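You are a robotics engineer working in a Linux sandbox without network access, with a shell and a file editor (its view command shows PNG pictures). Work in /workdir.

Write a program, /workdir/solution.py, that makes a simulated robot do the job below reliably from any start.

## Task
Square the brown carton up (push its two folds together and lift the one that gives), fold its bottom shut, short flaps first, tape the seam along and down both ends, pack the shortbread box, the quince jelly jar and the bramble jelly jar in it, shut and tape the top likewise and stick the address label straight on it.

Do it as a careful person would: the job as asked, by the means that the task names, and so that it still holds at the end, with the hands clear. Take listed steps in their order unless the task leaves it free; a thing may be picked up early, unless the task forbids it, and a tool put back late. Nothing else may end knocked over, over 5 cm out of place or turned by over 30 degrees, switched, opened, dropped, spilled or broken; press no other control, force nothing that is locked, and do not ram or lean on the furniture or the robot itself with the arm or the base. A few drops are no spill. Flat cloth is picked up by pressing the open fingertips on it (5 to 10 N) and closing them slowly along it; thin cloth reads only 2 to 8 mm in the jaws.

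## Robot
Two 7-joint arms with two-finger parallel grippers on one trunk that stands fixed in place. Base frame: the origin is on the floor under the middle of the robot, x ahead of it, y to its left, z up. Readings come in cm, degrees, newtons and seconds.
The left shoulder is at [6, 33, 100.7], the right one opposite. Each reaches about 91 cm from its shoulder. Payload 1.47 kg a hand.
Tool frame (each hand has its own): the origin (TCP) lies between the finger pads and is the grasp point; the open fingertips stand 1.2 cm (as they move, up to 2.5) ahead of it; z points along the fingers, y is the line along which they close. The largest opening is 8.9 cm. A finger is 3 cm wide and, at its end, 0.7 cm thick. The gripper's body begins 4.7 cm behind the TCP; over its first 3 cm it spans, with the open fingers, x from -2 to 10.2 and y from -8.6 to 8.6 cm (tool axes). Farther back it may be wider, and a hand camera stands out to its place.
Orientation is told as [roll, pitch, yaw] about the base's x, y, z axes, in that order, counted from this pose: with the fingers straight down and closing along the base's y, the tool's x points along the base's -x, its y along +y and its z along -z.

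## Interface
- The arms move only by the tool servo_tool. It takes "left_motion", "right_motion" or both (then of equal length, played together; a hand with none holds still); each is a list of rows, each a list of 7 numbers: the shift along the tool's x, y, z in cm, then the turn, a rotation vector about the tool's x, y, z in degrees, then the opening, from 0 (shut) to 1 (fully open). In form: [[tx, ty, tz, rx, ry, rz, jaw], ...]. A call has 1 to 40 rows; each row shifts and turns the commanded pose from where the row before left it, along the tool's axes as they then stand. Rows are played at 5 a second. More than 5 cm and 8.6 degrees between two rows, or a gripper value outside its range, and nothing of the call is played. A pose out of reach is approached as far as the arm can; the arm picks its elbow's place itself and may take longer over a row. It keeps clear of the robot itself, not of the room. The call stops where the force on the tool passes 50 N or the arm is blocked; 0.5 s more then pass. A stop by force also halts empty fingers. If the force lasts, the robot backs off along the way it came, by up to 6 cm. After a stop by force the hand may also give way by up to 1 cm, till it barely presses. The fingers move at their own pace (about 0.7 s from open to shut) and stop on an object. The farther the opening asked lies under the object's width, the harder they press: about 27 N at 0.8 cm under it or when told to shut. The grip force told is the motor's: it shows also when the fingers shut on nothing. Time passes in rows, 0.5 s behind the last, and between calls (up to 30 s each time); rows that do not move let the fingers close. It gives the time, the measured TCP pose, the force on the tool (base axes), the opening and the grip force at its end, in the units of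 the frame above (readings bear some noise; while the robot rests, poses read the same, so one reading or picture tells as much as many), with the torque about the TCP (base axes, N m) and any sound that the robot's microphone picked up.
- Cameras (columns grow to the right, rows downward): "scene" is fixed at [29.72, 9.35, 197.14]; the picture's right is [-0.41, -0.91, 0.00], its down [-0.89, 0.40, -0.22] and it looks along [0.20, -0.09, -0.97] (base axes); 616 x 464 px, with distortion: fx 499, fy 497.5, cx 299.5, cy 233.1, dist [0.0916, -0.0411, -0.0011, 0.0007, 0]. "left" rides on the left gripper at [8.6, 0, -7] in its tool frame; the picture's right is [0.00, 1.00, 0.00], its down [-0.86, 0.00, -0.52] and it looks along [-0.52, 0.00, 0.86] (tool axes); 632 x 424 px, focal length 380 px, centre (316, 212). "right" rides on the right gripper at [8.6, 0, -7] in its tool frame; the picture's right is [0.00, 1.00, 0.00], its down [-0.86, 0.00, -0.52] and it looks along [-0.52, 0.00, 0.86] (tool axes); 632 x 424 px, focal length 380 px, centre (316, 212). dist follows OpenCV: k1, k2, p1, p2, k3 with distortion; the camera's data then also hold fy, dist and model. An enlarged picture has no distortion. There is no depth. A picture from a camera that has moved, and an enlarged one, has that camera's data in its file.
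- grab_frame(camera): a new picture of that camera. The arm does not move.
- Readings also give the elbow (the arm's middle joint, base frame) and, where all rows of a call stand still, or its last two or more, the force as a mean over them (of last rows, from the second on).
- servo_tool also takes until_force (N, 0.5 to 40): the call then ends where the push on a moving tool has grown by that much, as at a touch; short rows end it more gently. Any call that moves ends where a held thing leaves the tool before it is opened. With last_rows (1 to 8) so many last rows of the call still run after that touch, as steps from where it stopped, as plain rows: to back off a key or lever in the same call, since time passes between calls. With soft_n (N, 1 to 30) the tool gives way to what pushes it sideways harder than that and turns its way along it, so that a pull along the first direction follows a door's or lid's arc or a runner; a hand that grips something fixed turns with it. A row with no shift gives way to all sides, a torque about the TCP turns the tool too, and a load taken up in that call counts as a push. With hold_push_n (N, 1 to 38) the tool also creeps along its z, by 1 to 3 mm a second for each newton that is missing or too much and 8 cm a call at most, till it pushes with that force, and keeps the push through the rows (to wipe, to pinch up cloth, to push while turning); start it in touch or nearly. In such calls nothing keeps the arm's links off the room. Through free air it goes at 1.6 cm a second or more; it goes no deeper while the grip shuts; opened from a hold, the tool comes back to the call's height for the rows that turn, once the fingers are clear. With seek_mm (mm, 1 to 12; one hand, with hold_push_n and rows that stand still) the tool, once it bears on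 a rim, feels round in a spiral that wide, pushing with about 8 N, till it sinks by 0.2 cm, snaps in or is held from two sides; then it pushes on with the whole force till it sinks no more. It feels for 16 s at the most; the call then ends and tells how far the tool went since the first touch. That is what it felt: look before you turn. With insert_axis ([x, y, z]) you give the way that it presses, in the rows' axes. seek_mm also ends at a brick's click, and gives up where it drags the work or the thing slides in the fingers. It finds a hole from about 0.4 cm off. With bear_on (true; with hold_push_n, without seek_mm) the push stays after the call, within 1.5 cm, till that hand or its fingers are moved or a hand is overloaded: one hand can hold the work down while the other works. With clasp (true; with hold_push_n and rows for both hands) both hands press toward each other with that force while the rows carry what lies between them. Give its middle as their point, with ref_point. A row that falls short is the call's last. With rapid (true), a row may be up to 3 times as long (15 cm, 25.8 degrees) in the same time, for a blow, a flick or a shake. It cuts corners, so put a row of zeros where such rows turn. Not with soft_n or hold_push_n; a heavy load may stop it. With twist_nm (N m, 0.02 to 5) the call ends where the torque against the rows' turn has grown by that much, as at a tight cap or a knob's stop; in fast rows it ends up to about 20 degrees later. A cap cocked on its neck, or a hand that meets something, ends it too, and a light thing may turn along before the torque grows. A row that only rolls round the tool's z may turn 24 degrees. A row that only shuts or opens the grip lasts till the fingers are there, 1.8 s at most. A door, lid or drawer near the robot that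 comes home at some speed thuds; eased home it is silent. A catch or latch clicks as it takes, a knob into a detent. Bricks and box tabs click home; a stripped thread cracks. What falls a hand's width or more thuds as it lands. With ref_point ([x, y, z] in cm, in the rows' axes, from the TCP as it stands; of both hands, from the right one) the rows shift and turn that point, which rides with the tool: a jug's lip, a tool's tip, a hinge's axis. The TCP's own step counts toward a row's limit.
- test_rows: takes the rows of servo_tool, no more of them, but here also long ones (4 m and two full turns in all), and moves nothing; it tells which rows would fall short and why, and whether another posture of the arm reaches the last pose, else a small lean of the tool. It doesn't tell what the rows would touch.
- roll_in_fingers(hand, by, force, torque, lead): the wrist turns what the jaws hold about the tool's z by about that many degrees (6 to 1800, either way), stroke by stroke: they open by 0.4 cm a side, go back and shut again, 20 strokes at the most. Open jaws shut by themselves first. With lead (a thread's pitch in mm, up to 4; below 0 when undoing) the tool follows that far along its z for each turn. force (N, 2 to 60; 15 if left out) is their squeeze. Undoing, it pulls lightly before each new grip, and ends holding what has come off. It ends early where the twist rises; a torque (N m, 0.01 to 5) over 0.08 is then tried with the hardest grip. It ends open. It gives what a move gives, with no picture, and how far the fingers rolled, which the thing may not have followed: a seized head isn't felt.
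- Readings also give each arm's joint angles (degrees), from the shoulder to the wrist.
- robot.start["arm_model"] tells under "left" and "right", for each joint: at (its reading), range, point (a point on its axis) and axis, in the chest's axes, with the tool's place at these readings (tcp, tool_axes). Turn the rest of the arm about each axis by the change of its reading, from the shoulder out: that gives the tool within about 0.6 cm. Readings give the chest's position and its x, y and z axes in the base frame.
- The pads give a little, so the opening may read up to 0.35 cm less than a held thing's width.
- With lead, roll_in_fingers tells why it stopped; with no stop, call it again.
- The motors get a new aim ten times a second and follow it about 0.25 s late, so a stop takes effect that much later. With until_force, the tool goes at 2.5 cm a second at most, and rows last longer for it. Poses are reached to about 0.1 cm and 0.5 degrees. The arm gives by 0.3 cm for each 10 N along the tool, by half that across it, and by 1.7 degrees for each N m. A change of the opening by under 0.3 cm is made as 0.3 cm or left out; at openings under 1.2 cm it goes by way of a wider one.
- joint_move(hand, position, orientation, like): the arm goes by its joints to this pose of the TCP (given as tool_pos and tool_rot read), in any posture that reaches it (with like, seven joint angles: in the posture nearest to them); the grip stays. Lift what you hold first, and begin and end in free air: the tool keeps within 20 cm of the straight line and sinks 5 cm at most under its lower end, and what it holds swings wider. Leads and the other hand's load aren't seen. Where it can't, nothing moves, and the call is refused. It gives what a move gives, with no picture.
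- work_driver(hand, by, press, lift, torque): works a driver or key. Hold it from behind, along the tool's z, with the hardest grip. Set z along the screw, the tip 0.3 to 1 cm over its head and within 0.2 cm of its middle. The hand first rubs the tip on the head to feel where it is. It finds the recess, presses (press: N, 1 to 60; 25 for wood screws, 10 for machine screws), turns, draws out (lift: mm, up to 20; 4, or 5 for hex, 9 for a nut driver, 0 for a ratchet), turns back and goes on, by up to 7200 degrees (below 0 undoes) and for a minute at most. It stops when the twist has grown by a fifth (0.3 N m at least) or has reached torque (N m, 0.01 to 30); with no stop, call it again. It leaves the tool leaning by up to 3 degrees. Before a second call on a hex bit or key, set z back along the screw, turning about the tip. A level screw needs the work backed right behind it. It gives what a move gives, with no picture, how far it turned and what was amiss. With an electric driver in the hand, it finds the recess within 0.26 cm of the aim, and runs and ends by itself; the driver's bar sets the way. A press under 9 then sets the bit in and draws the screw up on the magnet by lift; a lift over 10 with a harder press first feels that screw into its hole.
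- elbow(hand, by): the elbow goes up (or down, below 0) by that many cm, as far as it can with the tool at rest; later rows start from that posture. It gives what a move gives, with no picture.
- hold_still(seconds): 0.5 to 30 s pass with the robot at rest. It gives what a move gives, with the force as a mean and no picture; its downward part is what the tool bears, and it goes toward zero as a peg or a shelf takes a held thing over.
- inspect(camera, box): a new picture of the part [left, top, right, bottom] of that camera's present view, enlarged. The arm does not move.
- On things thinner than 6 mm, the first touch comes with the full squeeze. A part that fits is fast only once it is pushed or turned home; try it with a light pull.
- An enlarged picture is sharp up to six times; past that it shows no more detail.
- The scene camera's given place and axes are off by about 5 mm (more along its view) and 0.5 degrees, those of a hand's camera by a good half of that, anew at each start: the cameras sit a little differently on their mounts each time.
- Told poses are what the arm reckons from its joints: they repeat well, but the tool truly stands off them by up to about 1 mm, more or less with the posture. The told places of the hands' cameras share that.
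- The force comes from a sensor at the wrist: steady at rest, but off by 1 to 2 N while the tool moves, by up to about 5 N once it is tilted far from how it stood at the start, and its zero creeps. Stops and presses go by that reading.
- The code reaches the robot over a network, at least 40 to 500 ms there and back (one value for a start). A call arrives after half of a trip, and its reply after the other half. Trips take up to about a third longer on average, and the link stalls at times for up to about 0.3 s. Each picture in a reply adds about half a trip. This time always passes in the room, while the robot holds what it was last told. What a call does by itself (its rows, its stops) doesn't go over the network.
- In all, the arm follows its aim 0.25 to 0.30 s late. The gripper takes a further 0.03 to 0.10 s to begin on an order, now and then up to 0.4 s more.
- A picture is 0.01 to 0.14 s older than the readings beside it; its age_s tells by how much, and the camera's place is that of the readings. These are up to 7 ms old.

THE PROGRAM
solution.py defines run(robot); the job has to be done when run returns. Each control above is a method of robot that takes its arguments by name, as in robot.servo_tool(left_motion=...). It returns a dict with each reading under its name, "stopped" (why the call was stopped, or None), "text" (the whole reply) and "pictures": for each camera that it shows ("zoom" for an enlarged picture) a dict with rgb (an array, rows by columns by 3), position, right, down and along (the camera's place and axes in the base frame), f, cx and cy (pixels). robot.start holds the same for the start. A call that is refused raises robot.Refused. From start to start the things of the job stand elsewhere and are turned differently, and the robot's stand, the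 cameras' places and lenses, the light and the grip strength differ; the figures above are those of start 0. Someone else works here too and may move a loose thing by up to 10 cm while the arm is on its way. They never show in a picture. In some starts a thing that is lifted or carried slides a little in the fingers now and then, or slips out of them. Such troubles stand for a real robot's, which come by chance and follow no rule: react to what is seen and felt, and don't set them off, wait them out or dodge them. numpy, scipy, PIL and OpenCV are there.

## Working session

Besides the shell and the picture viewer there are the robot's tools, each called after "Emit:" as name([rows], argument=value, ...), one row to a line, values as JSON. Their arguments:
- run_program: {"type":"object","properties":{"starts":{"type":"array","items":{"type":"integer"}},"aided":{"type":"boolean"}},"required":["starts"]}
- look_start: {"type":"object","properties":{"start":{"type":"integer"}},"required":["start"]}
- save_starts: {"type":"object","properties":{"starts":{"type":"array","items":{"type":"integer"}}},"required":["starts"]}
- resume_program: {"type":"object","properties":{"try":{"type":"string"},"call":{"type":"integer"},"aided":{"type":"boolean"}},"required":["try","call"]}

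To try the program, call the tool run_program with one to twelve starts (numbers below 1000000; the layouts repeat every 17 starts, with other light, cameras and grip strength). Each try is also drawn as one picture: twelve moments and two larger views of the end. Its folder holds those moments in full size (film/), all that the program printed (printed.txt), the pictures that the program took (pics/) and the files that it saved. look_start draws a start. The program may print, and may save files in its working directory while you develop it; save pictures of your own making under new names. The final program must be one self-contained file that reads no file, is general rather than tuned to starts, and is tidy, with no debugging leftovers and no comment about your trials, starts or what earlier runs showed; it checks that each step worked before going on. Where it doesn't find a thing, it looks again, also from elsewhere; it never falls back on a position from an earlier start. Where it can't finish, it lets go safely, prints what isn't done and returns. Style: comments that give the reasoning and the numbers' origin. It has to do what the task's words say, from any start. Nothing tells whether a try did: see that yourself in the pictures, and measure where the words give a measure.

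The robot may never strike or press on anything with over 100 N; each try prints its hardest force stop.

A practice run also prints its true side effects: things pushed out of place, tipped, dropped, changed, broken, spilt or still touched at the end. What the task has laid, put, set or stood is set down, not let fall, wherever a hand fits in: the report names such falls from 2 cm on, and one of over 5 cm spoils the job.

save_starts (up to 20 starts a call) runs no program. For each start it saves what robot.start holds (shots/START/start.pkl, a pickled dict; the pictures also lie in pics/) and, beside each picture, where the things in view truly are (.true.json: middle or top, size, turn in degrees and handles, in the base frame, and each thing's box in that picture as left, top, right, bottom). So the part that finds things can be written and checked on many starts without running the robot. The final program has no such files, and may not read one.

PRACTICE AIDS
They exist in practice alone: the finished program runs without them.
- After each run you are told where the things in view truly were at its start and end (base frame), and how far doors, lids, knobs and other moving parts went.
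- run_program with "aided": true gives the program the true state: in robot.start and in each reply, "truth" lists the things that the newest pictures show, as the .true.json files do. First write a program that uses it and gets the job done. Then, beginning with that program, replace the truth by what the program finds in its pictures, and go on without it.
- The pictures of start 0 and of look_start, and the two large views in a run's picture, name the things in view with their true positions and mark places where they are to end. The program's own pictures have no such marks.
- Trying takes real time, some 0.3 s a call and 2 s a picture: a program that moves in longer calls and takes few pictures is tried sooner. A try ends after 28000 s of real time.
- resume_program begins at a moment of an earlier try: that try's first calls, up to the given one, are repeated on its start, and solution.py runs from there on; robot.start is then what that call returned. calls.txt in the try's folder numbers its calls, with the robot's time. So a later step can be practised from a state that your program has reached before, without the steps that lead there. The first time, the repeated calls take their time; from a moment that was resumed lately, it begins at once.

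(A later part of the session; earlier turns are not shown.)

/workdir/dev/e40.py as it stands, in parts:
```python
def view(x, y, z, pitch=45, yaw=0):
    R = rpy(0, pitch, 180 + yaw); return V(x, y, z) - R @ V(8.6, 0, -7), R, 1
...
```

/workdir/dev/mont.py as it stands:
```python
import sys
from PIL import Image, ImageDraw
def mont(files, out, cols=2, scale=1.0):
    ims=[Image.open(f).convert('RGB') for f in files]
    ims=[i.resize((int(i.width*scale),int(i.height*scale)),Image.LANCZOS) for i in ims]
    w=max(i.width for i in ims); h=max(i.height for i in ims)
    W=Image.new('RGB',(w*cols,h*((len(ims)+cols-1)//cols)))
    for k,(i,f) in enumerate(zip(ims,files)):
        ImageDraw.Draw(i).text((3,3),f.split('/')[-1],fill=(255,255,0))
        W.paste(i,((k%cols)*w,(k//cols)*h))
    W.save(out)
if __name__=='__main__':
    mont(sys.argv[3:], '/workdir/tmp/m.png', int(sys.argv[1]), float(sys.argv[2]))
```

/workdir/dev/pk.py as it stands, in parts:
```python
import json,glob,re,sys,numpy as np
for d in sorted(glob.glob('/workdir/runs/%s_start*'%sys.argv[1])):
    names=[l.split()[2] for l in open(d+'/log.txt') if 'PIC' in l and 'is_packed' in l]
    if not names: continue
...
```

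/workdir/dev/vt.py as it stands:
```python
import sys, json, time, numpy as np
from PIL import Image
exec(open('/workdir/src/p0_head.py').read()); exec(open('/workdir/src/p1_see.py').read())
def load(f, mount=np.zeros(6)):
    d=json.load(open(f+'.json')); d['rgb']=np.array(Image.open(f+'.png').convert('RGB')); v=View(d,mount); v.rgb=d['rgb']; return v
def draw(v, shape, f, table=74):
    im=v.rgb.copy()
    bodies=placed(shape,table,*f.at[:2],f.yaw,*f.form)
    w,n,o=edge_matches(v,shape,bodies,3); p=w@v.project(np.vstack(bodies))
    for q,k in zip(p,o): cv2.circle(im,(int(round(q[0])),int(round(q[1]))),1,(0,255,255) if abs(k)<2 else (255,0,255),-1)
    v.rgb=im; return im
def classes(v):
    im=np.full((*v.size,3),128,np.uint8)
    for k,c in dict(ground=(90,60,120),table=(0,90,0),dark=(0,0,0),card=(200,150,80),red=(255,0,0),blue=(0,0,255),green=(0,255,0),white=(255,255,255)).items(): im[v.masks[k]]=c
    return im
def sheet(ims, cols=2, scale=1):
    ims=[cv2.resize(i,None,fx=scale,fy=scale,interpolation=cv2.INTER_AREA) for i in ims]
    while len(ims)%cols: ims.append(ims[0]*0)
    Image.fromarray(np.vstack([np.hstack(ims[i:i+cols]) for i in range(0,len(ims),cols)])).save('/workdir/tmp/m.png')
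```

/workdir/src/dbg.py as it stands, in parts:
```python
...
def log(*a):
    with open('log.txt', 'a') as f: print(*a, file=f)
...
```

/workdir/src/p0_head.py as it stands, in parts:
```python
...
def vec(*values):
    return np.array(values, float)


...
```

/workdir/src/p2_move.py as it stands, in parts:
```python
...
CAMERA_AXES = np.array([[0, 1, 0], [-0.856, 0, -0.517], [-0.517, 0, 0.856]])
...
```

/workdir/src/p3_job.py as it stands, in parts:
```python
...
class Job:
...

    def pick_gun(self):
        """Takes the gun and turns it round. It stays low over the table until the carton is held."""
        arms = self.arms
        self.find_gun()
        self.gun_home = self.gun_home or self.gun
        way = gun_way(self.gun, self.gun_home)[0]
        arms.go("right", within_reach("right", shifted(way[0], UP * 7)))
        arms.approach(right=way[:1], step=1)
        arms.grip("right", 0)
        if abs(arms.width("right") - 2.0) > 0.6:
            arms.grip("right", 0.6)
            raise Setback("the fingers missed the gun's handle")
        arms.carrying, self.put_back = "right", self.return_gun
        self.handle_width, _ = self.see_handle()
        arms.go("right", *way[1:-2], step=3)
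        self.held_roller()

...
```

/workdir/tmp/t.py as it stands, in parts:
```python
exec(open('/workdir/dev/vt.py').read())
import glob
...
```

```bash
cd /workdir; cat > dev/hd.py <<'E'
exec(open('/workdir/dev/vt.py').read())
import glob,re
CAMERA_AT = vec(8.6, 0, -7); CAMERA_AXES = np.array([[0, 1, 0], [-0.856, 0, -0.517], [-0.517, 0, 0.856]])
def line(view):
    _, patches = cv2.connectedComponents(view.masks["red"].astype(np.uint8))
    widths = (view.masks["red"] & (patches == patches[int(view.centre[1]), int(view.centre[0])])).sum(1)
    top = np.argmax(widths > 30)
    rays = CAMERA_AXES[2] + CAMERA_AXES[1] * (np.arange(len(widths))[:, None] - view.centre[1]) / view.focal
    rows = np.arange(top + 70, R1)
    x, _, z = (CAMERA_AT + rays[rows] * 1.9 * view.focal / np.maximum(1, widths[rows, None])).T
    b, a = np.polyfit(x, z, 1)
    return np.degrees(np.arctan(b)), a, top, np.std(z - a - b * x), x[0], x[-1]
R1 = int(sys.argv[1])
for d in sys.argv[2:]:
  for dd in sorted(glob.glob('/workdir/runs/'+d)):
    L=open(dd+'/log.txt').read().split('\n'); ref=None
    for i,l in enumerate(L):
        if 'HANDLE' in l:
            nm=L[i-1].split()[2]; t=eval(l[l.index(']')+1:])
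            if not t: continue
            r=line(load(dd+'/'+nm)); tr=(np.degrees((t[5]-t[2])/9.3), t[5]-(t[5]-t[2])*t[3]/9.3)
            if 'pick_gun' in L[i-2] and 'w2' in L[i-2] and float(L[i-2].split()[4].split(',')[2])<80: ref=(r,tr); continue
            if ref: print(dd[-12:],nm,'est %.1f %.2f'%(r[0]-ref[0][0],r[1]-ref[0][1]),'true %.1f %.2f'%(tr[0]-ref[1][0],tr[1]-ref[1][1]),'abs',np.round(r,2).tolist(), '| true abs %.1f %.2f'%tr)
E
python dev/hd.py 250 091_start120 091_start112 090_start116 090_start28 091_start117| cut -c1-170; python dev/mont.py 2 1 runs/091_start120/v180_right.png runs/091_start120/v182_right.png
```

```text
091_start120 v182_right est -2.8 -0.00 true -3.1 0.04 abs [-0.3, -2.2, 0.0, 0.01, 7.71, 5.05] | true abs -3.1 0.24
091_start120 v204_right est -4.3 0.07 true -3.7 0.06 abs [-2.12, -2.21, 0.0, 0.01, 7.75, 5.19] | true abs -4.3 0.19
091_start120 v226_right est -3.7 0.08 true -3.1 0.03 abs [-0.42, -2.21, 0.0, 0.01, 7.71, 5.05] | true abs -2.5 0.20
091_start120 v248_right est -3.5 0.07 true -3.1 0.03 abs [-0.68, -2.17, 0.0, 0.01, 7.71, 5.05] | true abs -3.1 0.23
091_start120 v270_right est 1.2 0.57 true 0.6 0.88 abs [3.82, -1.56, 0.0, 0.02, 7.48, 4.35] | true abs 1.2 1.15
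091_start120 v292_right est -4.2 -0.00 true -4.3 0.09 abs [-2.19, -2.16, 0.0, 0.01, 7.75, 5.13] | true abs -4.3 0.29
091_start120 v314_right est 0.1 -0.05 true 1.2 0.04 abs [2.55, -2.26, 0.0, 0.02, 7.65, 4.93] | true abs 0.6 0.27
091_start120 v325_right est 0.1 -0.02 true 0.6 -0.03 abs [2.55, -2.23, 0.0, 0.02, 7.64, 4.87] | true abs 0.0 0.20
091_start120 v591_right est -5.1 0.10 true -4.9 -0.00 abs [-2.31, -2.18, 7.0, 0.01, 7.68, 5.19] | true abs -4.9 0.20
091_start120 v613_right est -0.4 -0.01 true 0.0 0.00 abs [2.45, -2.19, 0.0, 0.02, 7.63, 4.87] | true abs 0.0 0.30
091_start120 v624_right est -0.1 -0.03 true 0.0 0.00 abs [2.72, -2.21, 0.0, 0.02, 7.63, 4.87] | true abs 0.0 0.30
091_start112 v181_right est -2.7 0.28 true -1.8 0.29 abs [0.82, -1.56, 3.0, 0.02, 7.51, 4.51] | true abs -1.8 0.49
091_start112 v192_right est -3.3 0.49 true -2.5 0.32 abs [0.16, -1.35, 5.0, 0.02, 7.46, 4.39] | true abs -2.5 0.52
091_start112 v466_right est -4.0 0.13 true -3.1 0.05 abs [-0.38, -1.77, 0.0, 0.02, 7.63, 4.7] | true abs -3.1 0.25
091_start112 v488_right est -1.3 0.11 true 0.0 0.00 abs [2.17, -1.66, 0.0, 0.02, 7.55, 4.51] | true abs 0.0 0.40
091_start112 v499_right est -1.5 0.28 true 0.0 0.00 abs [2.0, -1.5, 0.0, 0.02, 7.52, 4.35] | true abs 0.0 0.40
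090_start116 v203_right est -2.1 0.18 true -1.2 -0.04 abs [1.81, -1.46, 0.0, 0.02, 7.52, 4.39] | true abs -1.2 0.36
090_start116 v483_right est -5.2 0.22 true -4.3 0.00 abs [-1.35, -1.5, 18.0, 0.02, 7.37, 4.55] | true abs -4.3 0.30
090_start116 v507_right est 13.6 -3.41 true -16.0 -0.31 abs [18.37, -5.16, 51.0, 0.24, 7.07, 5.61] | true abs -16.0 -0.01
090_start116 v531_right est -2.6 0.38 true -1.8 0.28 abs [1.76, -1.39, 28.0, 0.02, 7.1, 4.31] | true abs -1.2 0.55
/090_start28 v181_right est -5.8 0.37 true -4.9 -0.00 abs [-2.89, -1.8, 16.0, 0.02, 7.5, 4.93] | true abs -4.9 0.20
/090_start28 v205_right est -1.2 0.30 true -0.6 0.03 abs [0.75, -1.73, 0.0, 0.02, 7.59, 4.63] | true abs -1.2 0.26
/090_start28 v485_right est -1.1 0.30 true 0.6 -0.03 abs [1.4, -1.9, 0.0, 0.02, 7.61, 4.7] | true abs 0.0 0.10
091_start117 v180_right est -0.2 -0.04 true 0.0 0.00 abs [2.89, -2.01, 17.0, 0.02, 7.37, 4.7] | true abs 0.0 0.20
091_start117 v191_right est -0.4 0.02 true 0.0 0.00 abs [2.64, -1.96, 16.0, 0.02, 7.37, 4.7] | true abs 0.0 0.20
091_start117 v469_right est -3.1 0.04 true -3.1 0.05 abs [-0.17, -1.92, 24.0, 0.02, 7.35, 4.83] | true abs -3.1 0.25
091_start117 v491_right est -0.6 0.03 true 0.0 0.10 abs [2.77, -1.95, 15.0, 0.01, 7.39, 4.66] | true abs 0.0 0.30
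091_start117 v502_right est -0.5 0.04 true 0.6 0.07 abs [2.95, -1.94, 16.0, 0.02, 7.36, 4.66] | true abs 0.6 0.27
```

View /workdir/tmp/m.png

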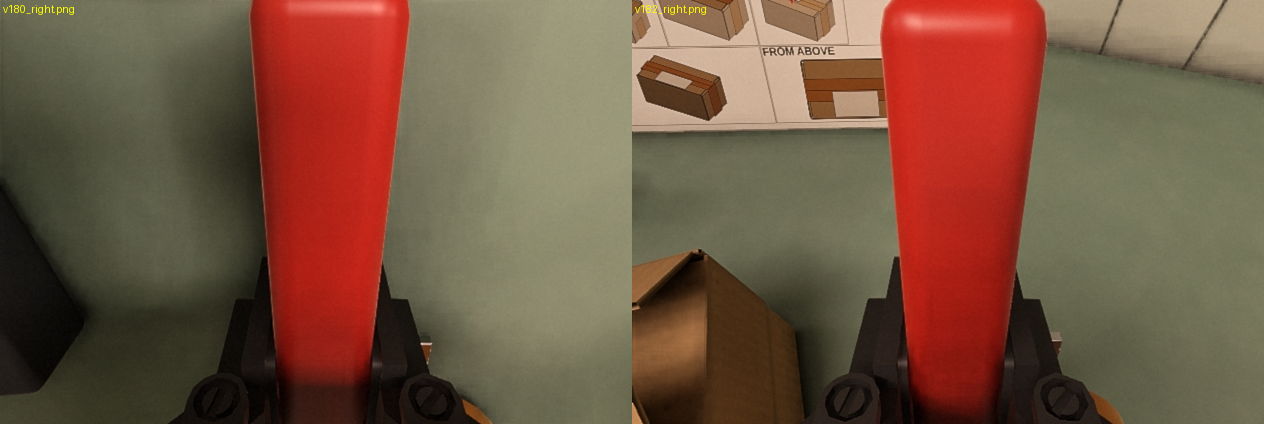

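```bash
cd /workdir; for r in 300 345; do python dev/hd.py $r '09[01]_start*' > tmp/hd$r.txt; python - <<E
import numpy as np
A=np.array([[float(l.split()[i]) for i in (3,4,6,7)]+[eval(l[l.index('['):l.index(']')+1])[3]] for l in open('/workdir/tmp/hd$r.txt')])
off=lambda t,z:z-20.5*np.tan(np.radians(t))
e=off(A[:,0],A[:,1])-off(A[:,2],A[:,3]); ok=abs(e)<3
print($r,len(A),'bad',A[~ok].tolist(),'mean %.2f sd %.2f max %.2f'%(e[ok].mean(),e[ok].std(),abs(e[ok]).max()),'resid max',A[ok,4].max())
n=abs(A[:,2])<1.3; print(' normal: est off',np.round(np.percentile(off(A[n,0],A[n,1]),[0,10,50,90,100]),2),' angle',np.percentile(A[n,0],[0,10,50,90,100]))
print(' swiv', [(a[0],a[2]) for a in A[~n].tolist()])
E
done
```

```text
300 84 bad [[-4.4, -1.24, -16.0, -0.31, 0.24]] mean 0.23 sd 0.36 max 1.07 resid max 0.03
 normal: est off [-0.36 -0.18  0.22  0.71  1.3 ]  angle [-2.3  -1.4  -0.5   0.34  1.1 ]
 swiv [(-8.2, -6.8), (-5.3, -4.3), (-4.4, -16.0), (-2.6, -1.8), (-5.9, -4.9), (-1.8, -1.8), (-2.8, -1.8), (-3.4, -2.5), (-4.0, -3.1), (-3.1, -3.1), (-2.8, -3.1), (-4.3, -3.7), (-3.6, -3.1), (-3.5, -3.1), (-4.2, -4.3), (-5.0, -4.9), (-3.4, -3.7)]
345 84 bad [] mean 0.10 sd 0.51 max 2.27 resid max 0.24
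 normal: est off [-0.99 -0.27  0.19  0.69  1.35]  angle [-2.2 -1.2 -0.5  0.5  2.1]
 swiv [(-8.1, -6.8), (-5.0, -4.3), (-10.6, -16.0), (-2.7, -1.8), (-5.8, -4.9), (1.0, -1.8), (-2.8, -1.8), (-3.7, -2.5), (-3.8, -3.1), (-3.0, -3.1), (-2.8, -3.1), (-4.3, -3.7), (-3.5, -3.1), (-3.5, -3.1), (-4.2, -4.3), (-5.1, -4.9), (-3.4, -3.7)]
```

```bash
cd /workdir; wc -l src/*.py; ls runs 2>/dev/null | tail -5; ls
```

```text
    86 src/dbg.py
    80 src/p0_head.py
   309 src/p1_see.py
   222 src/p2_move.py
  1223 src/p3_job.py
     8 src/x1.py
    17 src/x2.py
     8 src/x3.py
    20 src/x4.py
    16 src/x5.py
    18 src/x6.py
    23 src/x7.py
  2030 total
091_start123
091_start124
091_start125
091_start126
091_start5
__pycache__
dev
pics
runs
shots
solution.py
src
start0
tmp
```

```bash
cd /workdir; cat src/p0_head.py src/p1_see.py
```

```text
"""Makes up the flat carton, packs it, tapes it and labels it.

Lengths are in cm, angles in degrees and forces in newtons, in the base frame.
The file has four parts: geometry, seeing, moving, and the steps of the job.
"""
import contextlib
import math
import re
from collections import namedtuple

import cv2
import numpy as np
from scipy.spatial.transform import Rotation

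# ---------------------------------------------------------------- geometry

X, Y, UP = np.eye(3)
HANDS = ("left", "right")
SHOULDER = {"left": np.array([6, 33, 100.7]), "right": np.array([6, -33, 100.7])}
FINGERS_DOWN = np.diag([-1.0, 1.0, -1.0])  # the tool's axes at roll, pitch and yaw 0

# The carton, measured on it. Its creases lie in the board's inner face.
LENGTH, WIDTH, BOARD, FLAP = 21.0, 12.0, 0.35, 6.1
LONG_WALL, SHORT_WALL = 9.1, 8.4  # the short flaps are creased one board lower at each end
OPEN_END = LONG_WALL / 2 + FLAP  # from the walls' middle to the rim of open flaps
SHUT_END = LONG_WALL / 2 + BOARD  # and to the outside of shut ones
SIDE = WIDTH / 2 + BOARD
END = LENGTH / 2 + BOARD


class Failed(Exception):
    """A step did not work and cannot be made good."""


def vec(*values):
    return np.array(values, float)


def unit(v):
    return np.asarray(v, float) / np.linalg.norm(v)


def sind(angle):
    return math.sin(math.radians(angle))


def cosd(angle):
    return math.cos(math.radians(angle))


def wrap(angle, period=360):
    return (angle + period / 2) % period - period / 2


def heading(yaw):
    return vec(cosd(yaw), sind(yaw), 0)


def bearing(v):
    return math.degrees(math.atan2(v[1], v[0]))


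def flat_distance(a, b):
    return math.hypot(a[0] - b[0], a[1] - b[1])


def turn(axis, angle):
    return cv2.Rodrigues(unit(axis) * math.radians(angle))[0]


def rpy(roll, pitch, yaw):
    return Rotation.from_euler("xyz", [roll, pitch, yaw], degrees=True).as_matrix() @ FINGERS_DOWN


def frame(z, x):
    """Axes with the given z, and x as near to the given one as can be."""
    z = unit(z)
    x = unit(x - z * np.dot(x, z))
    return np.column_stack([x, np.cross(z, x), z])


# ---------------------------------------------------------------- seeing
#
# Only the hands' cameras are used: they are the truer ones and can go close.
# Each thing is a set of convex bodies of one colour. Its outline is first slid
# over a plan of the table, and then drawn onto the edges in the pictures.

PLAN_STEP = 0.5
PLAN_X = np.arange(35, 105, PLAN_STEP)  # all that the arms reach, and a margin
PLAN_Y = np.arange(-100, 100, PLAN_STEP)
MOUNT_ERROR = vec(*[math.radians(0.3)] * 3, 0.25, 0.25, 0.5)  # of a hand's camera, as specified


class View:
    """A picture with its pixels sorted by colour."""

    def __init__(self, picture, mount):
        self.mount = mount  # turn and shift that correct the camera's told place; shared
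        self.eye = vec(*picture["position"])
        self.axes = np.array([picture[k] for k in ("right", "down", "along")], float)
        self.focal, self.centre = picture["f"], vec(picture["cx"], picture["cy"])
        self.size = picture["rgb"].shape[:2]
        # Log ratios of the channels, less those of the green table top, depend neither on
        # the light's strength nor on its cast. The limits lie midway between the colours.
        logs = np.log(cv2.GaussianBlur(picture["rgb"].astype(np.float32), (0, 0), 0.8) + 4)
        light, red, blue = logs[..., 1], logs[..., 0] - logs[..., 1], logs[..., 2] - logs[..., 1]
        top = (abs(red + 0.12) < 0.16) & (abs(blue + 0.2) < 0.22) & (red + blue < -0.12) & (light > 3.8)
        if not top.any():
            top[:] = True
        light, red, blue = (c - np.median(c[top]) for c in (light, red, blue))
        self.light, self.red, self.blue = light, red, blue
        table = (red > -0.25) & (red - blue < 0.33) & (red + blue < 0.14) & (blue < 0.16) & (light > -1.2)
        dark = (light < -0.9) & (abs(red) < 0.6) & ~table
        white = (light > 0.3) & (red + blue > 0.08) & (red < 0.4)
        self.masks = {
            "table": table,
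            "ground": table | ((red > 0.4) & (red < 0.95) & (blue > -0.36 * red) & (light > -1.5)),  # or the floor
            "dark": dark,
            "card": (red > 0.15) & (red < 0.9) & (blue < -0.42 * red) & (red - blue > 0.33),
            "red": ((red + 2.5 * blue > 0.9) & (red > 0.5) & (light + red > -0.7)
                    | (red > 0.38) & (blue > 0.08) & (light > -0.2)),  # or pink with glare
            "blue": (blue - red > 0.35) & (blue > 0.2) & (red < 0),
            "green": (red < -0.25) & (blue < 0),
            "white": white,
        }
        for name in ("red", "blue", "white"):  # print and glare count as part of a thing
            mask = cv2.medianBlur(self.masks[name].astype(np.uint8), 3)
            for rim in cv2.findContours(mask, cv2.RETR_EXTERNAL, cv2.CHAIN_APPROX_SIMPLE)[0]:
                hull = cv2.convexHull(rim)
                whole = cv2.contourArea(rim) > 0.8 * cv2.contourArea(hull)
                cv2.drawContours(mask, [hull if whole else rim], -1, 1, cv2.FILLED)
            self.masks[name] = mask > 0
        # The box is green round white panels, which join its parts where glare has split them.
        green = cv2.medianBlur(self.masks["green"].astype(np.uint8), 3)
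        _, patches = cv2.connectedComponents(cv2.dilate(green | self.masks["white"], np.ones((5, 5), np.uint8)))
        for patch in np.unique(patches[green > 0]):
            cv2.fillConvexPoly(green, cv2.convexHull(cv2.findNonZero(green * (patches == patch))), 1)
        self.masks["green"] = green > 0

    def against(self, colour):
        """Where a thing of that colour surely is not.

        Card bears tape and print and has dark edges; glare may whiten any colour.
        """
        if colour == "card":
            return self.masks["ground"]
        return ~self.masks[colour] & ((self.light < 0.3) | (colour == "white"))

    def project(self, points, mount=None):
        mount = self.mount if mount is None else mount
        local = (points - self.eye) @ self.axes.T
        local = local + np.cross(mount[:3], local) + mount[3:]
        return self.centre - 0.5 + self.focal * local[..., :2] / np.maximum(local[..., 2:], 1)

    def sample(self, image, pixels):
        """The image at these pixels; zero outside the picture."""
        return cv2.remap(image.astype(np.float32), pixels.astype(np.float32), None, cv2.INTER_LINEAR)

    def plan(self, image, height):
        """The image laid onto the plan's grid at that height."""
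        grid = np.dstack(np.broadcast_arrays(PLAN_X[:, None], PLAN_Y[None], height))
        return self.sample(image, self.project(grid))


def slab(corner, *edges):
    return np.array([corner + i * edges[0] + j * edges[1] + k * edges[2]
                     for i in (0, 1) for j in (0, 1) for k in (0, 1)])


def block(middle, size):
    return slab(vec(*middle) - vec(*size) / 2, *np.diag(size))


def drum(middle, radius, low, high):
    return np.array([vec(*middle, z) + heading(a) * radius for a in range(0, 360, 15) for z in (low, high)])


def carton_bodies(skew, first, second):
    """The twelve panels: x along the carton, z toward the first end, origin between the walls.

    skew is the angle between the walls; first and second are how far the flaps of the two
    ends are folded in, in the order front (-y), +x, back, -x.
    """
    across = heading(skew) * WIDTH
    start = -X * LENGTH / 2 - Y * WIDTH / 2
    corners = [start, start + X * LENGTH, start + X * LENGTH + across, start + across]
    bodies = []
    for i in range(4):
        a, b = corners[i], corners[(i + 1) % 4]
        along = unit(b - a)
        out = vec(along[1], -along[0], 0)
        height = SHORT_WALL if i % 2 else LONG_WALL
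        lap, inset = 0.15, 0.22  # a wall runs on past its crease; a flap stops short of it
        bodies.append(slab(a - along * lap - UP * height / 2, b - a + 2 * lap * along, UP * height, out * BOARD))
        for end, angle in ((UP, first[i]), (-UP, second[i])):
            bodies.append(slab(a + along * inset + end * height / 2, b - a - 2 * inset * along,
                               (end * cosd(angle) - out * sind(angle)) * FLAP,
                               (out * cosd(angle) + end * sind(angle)) * BOARD))
    return bodies


# bodies(*form) gives the bodies over the origin on the table. form holds the expected values
# of what may bend, slack their spread. level is the height at which the plan is searched,
# period the turn after which the thing looks the same (0 if round).
Shape = namedtuple("Shape", "colour bodies level period form slack", defaults=((), ()))
Found = namedtuple("Found", "at yaw form match")


def lying(skew, slack, far_shut=False):
    """The carton on a long wall, its origin under that wall's middle; form: skew, flaps."""
    def bodies(skew, *flaps):
        onto_side = np.array([[1, 0, 0], [0, 0, -1], [0, 1, 0]])
        return [b @ onto_side.T + UP * SIDE for b in carton_bodies(skew, flaps[:4], flaps[4:])]
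    flaps = [0] * 4 + [90 * far_shut] * 4
    return Shape("card", bodies, 0.5 + 6 * sind(skew), 360 if far_shut or skew < 80 else 180,
                 (skew, *flaps), (slack, *[0.1 + slack / 4] * 8))


def standing(foot, short=0, far=0, near=0, slack=6):
    """The carton on an end, foot under the walls' middle; form: skew, upper flaps, lower flaps."""
    def bodies(skew, *flaps):
        return [b - X * WIDTH / 2 * cosd(skew) + UP * foot for b in carton_bodies(skew, flaps[:4], flaps[4:])]
    lower, give = (90, 0.1) if foot == SHUT_END else (0, 2)
    return Shape("card", bodies, foot, 180, (90, near, short, far, short, *[lower] * 4),
                 (1.5, *[slack] * 4, *[give] * 4))


def label_at(height, droop=0, slack=0.1):
    """The label with its middle at that height and its +x end hanging down; form: height, droop."""
    def bodies(height, droop):
        return [block((0, 0, 0), (10, 5.6, 0.02)) @ turn(Y, droop).T + UP * height]
    return Shape("white", bodies, height, 360 if droop else 180, (height, droop), (slack, 10 * slack))


# The other things, measured on them. The gun's origin is under the middle of its handle.
FLAT, SQUARED, SEALED = lying(2, 0.5), lying(85, 5), standing(SHUT_END, 90, 90, 90, 3)
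HUB = vec(12.95, 2.78, 5.45)  # the top of the tape roll's red middle
GUN = Shape("red", lambda: [block((0.6, 0, 2.9), (12.8, 1.9, 2.6)), drum(HUB[:2], 3.58, HUB[2] - 0.1, HUB[2])], 5, 360)
LABEL = label_at(7.5)  # on its stand
SHORTBREAD = Shape("green", lambda: [block((0, 0, 2.25), (11, 5, 4.5))], 3, 180)
QUINCE, BRAMBLE = (Shape(c, lambda: [drum((0, 0), 2.25, 5.0, 6.0)], 5.5, 0) for c in ("red", "blue"))  # their lids


def fallen_lid(colour):
    """The lid of a jar that lies on its side, with its axis along x."""
    return Shape(colour, lambda: [drum((0, 0), 2.25, -0.5, 0.5) @ turn(Y, 90) + UP * 2.6], 3, 180)


def placed(shape, table, x, y, yaw, *form):
    spin = turn(UP, yaw).T
    return [b @ spin + vec(x, y, table) for b in shape.bodies(*form)]


def silhouette(size, outlines):
    mask = np.zeros(size, np.uint8)
    for points in outlines:
        cv2.fillConvexPoly(mask, cv2.convexHull(np.round(points * 16).astype(np.int32)), 1, shift=4)
    return mask


def search_plan(views, shape, table, guess, yaws, radius):
    """The x, y and yaw at which the thing's colour best fills its outline and ends at it."""
    level = table + shape.level
    evidence = []
    for view in views:
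        mine = view.masks[shape.colour]
        hidden = view.masks["dark"] & ~mine & (shape.colour != "white")  # behind a finger
        evidence.append(view.plan(np.where(mine, 1, -1) * ~hidden, level))
    witnesses = sum(view.plan(np.ones(view.size), level) for view in views)
    allowed = np.hypot(PLAN_X[:, None] - guess[0], PLAN_Y[None] - guess[1]) < radius
    half = 60  # cells; the flat carton reaches 25 cm from its origin
    best = (-np.inf,)
    for yaw in yaws:
        bodies = placed(shape, table, *guess[:2], yaw, *shape.form)
        score = 0
        for view, seen in zip(views, evidence):
            cast = [view.eye + (b - view.eye) * (level - view.eye[2]) / (b[:, 2:] - view.eye[2]) for b in bodies]
            inner = silhouette((2 * half + 1,) * 2, [(c[:, 1::-1] - guess[1::-1]) / PLAN_STEP + half for c in cast])
            ring = cv2.dilate(inner, np.ones((5, 5), np.uint8)) - inner
            pattern = (inner / inner.sum() - ring / ring.sum()).astype(np.float32)
            score = score + cv2.filter2D(seen, -1, pattern, borderType=cv2.BORDER_CONSTANT)
        score /= np.maximum(1, cv2.filter2D(witnesses, -1, abs(pattern) / 2))  # the mean over the views
        i, j = np.unravel_index(np.argmax(np.where(allowed, score, -np.inf)), allowed.shape)
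        best = max(best, (score[i, j], PLAN_X[i], PLAN_Y[j], yaw))
    return vec(*best[1:])


def edge_matches(view, shape, bodies, span):
    """Points on the outline (as weights on the bodies' corners), their outward normals, and how
    many pixels out from each the picture's edge lies (nan where there is none within span)."""
    outlines = [view.project(b) for b in bodies]
    corners = np.vstack(outlines)
    weights, normals, first = [], [], 0
    for points in outlines:
        hull = cv2.convexHull(points.astype(np.float32), returnPoints=False).ravel() + first
        for i, j in zip(hull, np.roll(hull, -1)):
            step = corners[j] - corners[i]
            count = int(np.clip(np.linalg.norm(step) / 4 + 0.5, 0, 100))
            for share in (np.arange(count) + 0.5) / max(count, 1):
                row = np.zeros(len(corners))
                row[[i, j]] = 1 - share, share
                weights.append(row)
                normals.append(unit(step) @ [[0, -1], [1, 0]])
        first += len(points)
    weights, normals = np.reshape(weights, (-1, len(corners))), np.reshape(normals, (-1, 2))
    if len(weights):
        beyond = (weights @ corners)[:, None] + normals[:, None] * vec(2, 4)[:, None]
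        free = view.sample(1 - silhouette(view.size, outlines), beyond).min(1) > 0.6
        weights, normals = weights[free], normals[free]
    if not len(weights):
        return weights, normals, np.zeros(0)
    steps = np.arange(-span - 3, span + 4.0)
    lines = (weights @ corners)[:, None] + normals[:, None] * steps[:, None]
    mine = view.sample(view.masks[shape.colour], lines)
    rest = view.sample(view.against(shape.colour), lines)
    edge = ((rest[:, 3:-3] < 0.5) & (rest[:, 4:-2] >= 0.5) & (rest[:, 6:] >= 0.5)
            & (np.maximum(mine[:, :-6], mine[:, 2:-4]) > 0.5))
    where = steps[3:-3] + (0.5 - rest[:, 3:-3]) / np.maximum(rest[:, 4:-2] - rest[:, 3:-3], 1e-3)
    where = np.where(edge, where, np.inf)
    offsets = where[np.arange(len(where)), np.argmin(abs(where), 1)]
    return weights, normals, np.where(np.isfinite(offsets), offsets, np.nan)


def agreement(views, shape, bodies):
    """Near 1 if the colour fills the outline and ends there, to 0.3 cm; parts out of view count against it."""
    right = wrong = in_view = 0
    for view in views:
        outlines = [view.project(b) for b in bodies]
        corners = np.vstack(outlines)
        in_view += np.mean(np.all((corners > 0) & (corners < view.size[::-1]), 1))
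        inside = silhouette(view.size, outlines)
        cm = view.focal / np.linalg.norm(bodies[0].mean(0) - view.eye)
        depth, gap = (cv2.distanceTransform(m, cv2.DIST_L2, 3) / cm for m in (inside, 1 - inside))
        mine = view.masks[shape.colour]
        hidden = view.masks["dark"] & ~mine
        right += np.sum(mine & (depth > 0))
        wrong += (np.sum(view.against(shape.colour) & ~hidden & (depth > 0.3)) + np.sum(mine & (gap > 0.3) & (gap < 2))
                  + 0.1 * np.sum(hidden & (depth > 0.3)))
    return min(1, in_view) * right / max(1, right + 5 * wrong)


def fit(views, shape, table, pose, mounts=()):
    """Draws the outline onto the pictures' edges by robust least squares, from pose on.

    The given camera mounts are fitted along with it and corrected in place.
    """
    own = 3 + len(shape.form)
    values = np.concatenate([pose, shape.form, *mounts])
    prior = np.concatenate([pose, shape.form, np.zeros(6 * len(mounts))])
    spread = np.concatenate([[5, 5, 20], shape.slack, *[MOUNT_ERROR] * len(mounts)])

    def projected(values):
        corners = np.vstack(placed(shape, table, *values[:own]))
        trial = {id(m): values[own + 6 * k:own + 6 * k + 6] for k, m in enumerate(mounts)}
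        return [view.project(corners, trial.get(id(view.mount))) for view in views]

    for span in (18, 14, 10, 7, 5, 4, 3, 3):
        bodies = placed(shape, table, *values[:own])
        matches = [edge_matches(view, shape, bodies, span) for view in views]
        offsets = np.concatenate([m[2] for m in matches])
        seen = np.isfinite(offsets)
        if seen.sum() < 12:
            return Found(vec(*values[:2], table), values[2], values[3:own], 0.0)

        def outward(values):
            return np.concatenate([np.sum(w @ p * n, 1) for (w, n, _), p in zip(matches, projected(values))])[seen]

        base = outward(values)
        slope = np.array([outward(values + d) - base for d in np.diag(spread * 1e-3)]).T * 1e3
        step = np.zeros(len(values))
        for _ in range(4):
            # Neighbours on one edge share their error, so each counts as good to 2 pixels only.
            trust = 1 / (1 + ((offsets[seen] - slope @ step) / (span / 3)) ** 2) / 2 ** 2
            step = np.linalg.solve(slope.T * trust @ slope + np.eye(len(step)),
                                   slope.T * trust @ offsets[seen] + (prior - values) / spread)
        values = values + step * spread
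        for k, mount in enumerate(mounts):
            mount[:] = values[own + 6 * k:own + 6 * k + 6]
    match = agreement(views, shape, placed(shape, table, *values[:own]))
    return Found(vec(*values[:2], table), values[2], values[3:own], match)


def find(views, shape, table, guess, yaw=0, radius=200, yaw_range=180):
    """Looks for the thing within radius of guess and yaw_range of yaw."""
    reach = min(yaw_range, shape.period / 2)
    x, y, yaw = search_plan(views, shape, table, guess, yaw + np.arange(-reach, reach + 1, 10), radius)
    yaws = yaw + np.arange(-6, 7, 3) if shape.period else [0]
    return fit(views, shape, table, search_plan(views, shape, table, vec(x, y), yaws, 5))
```

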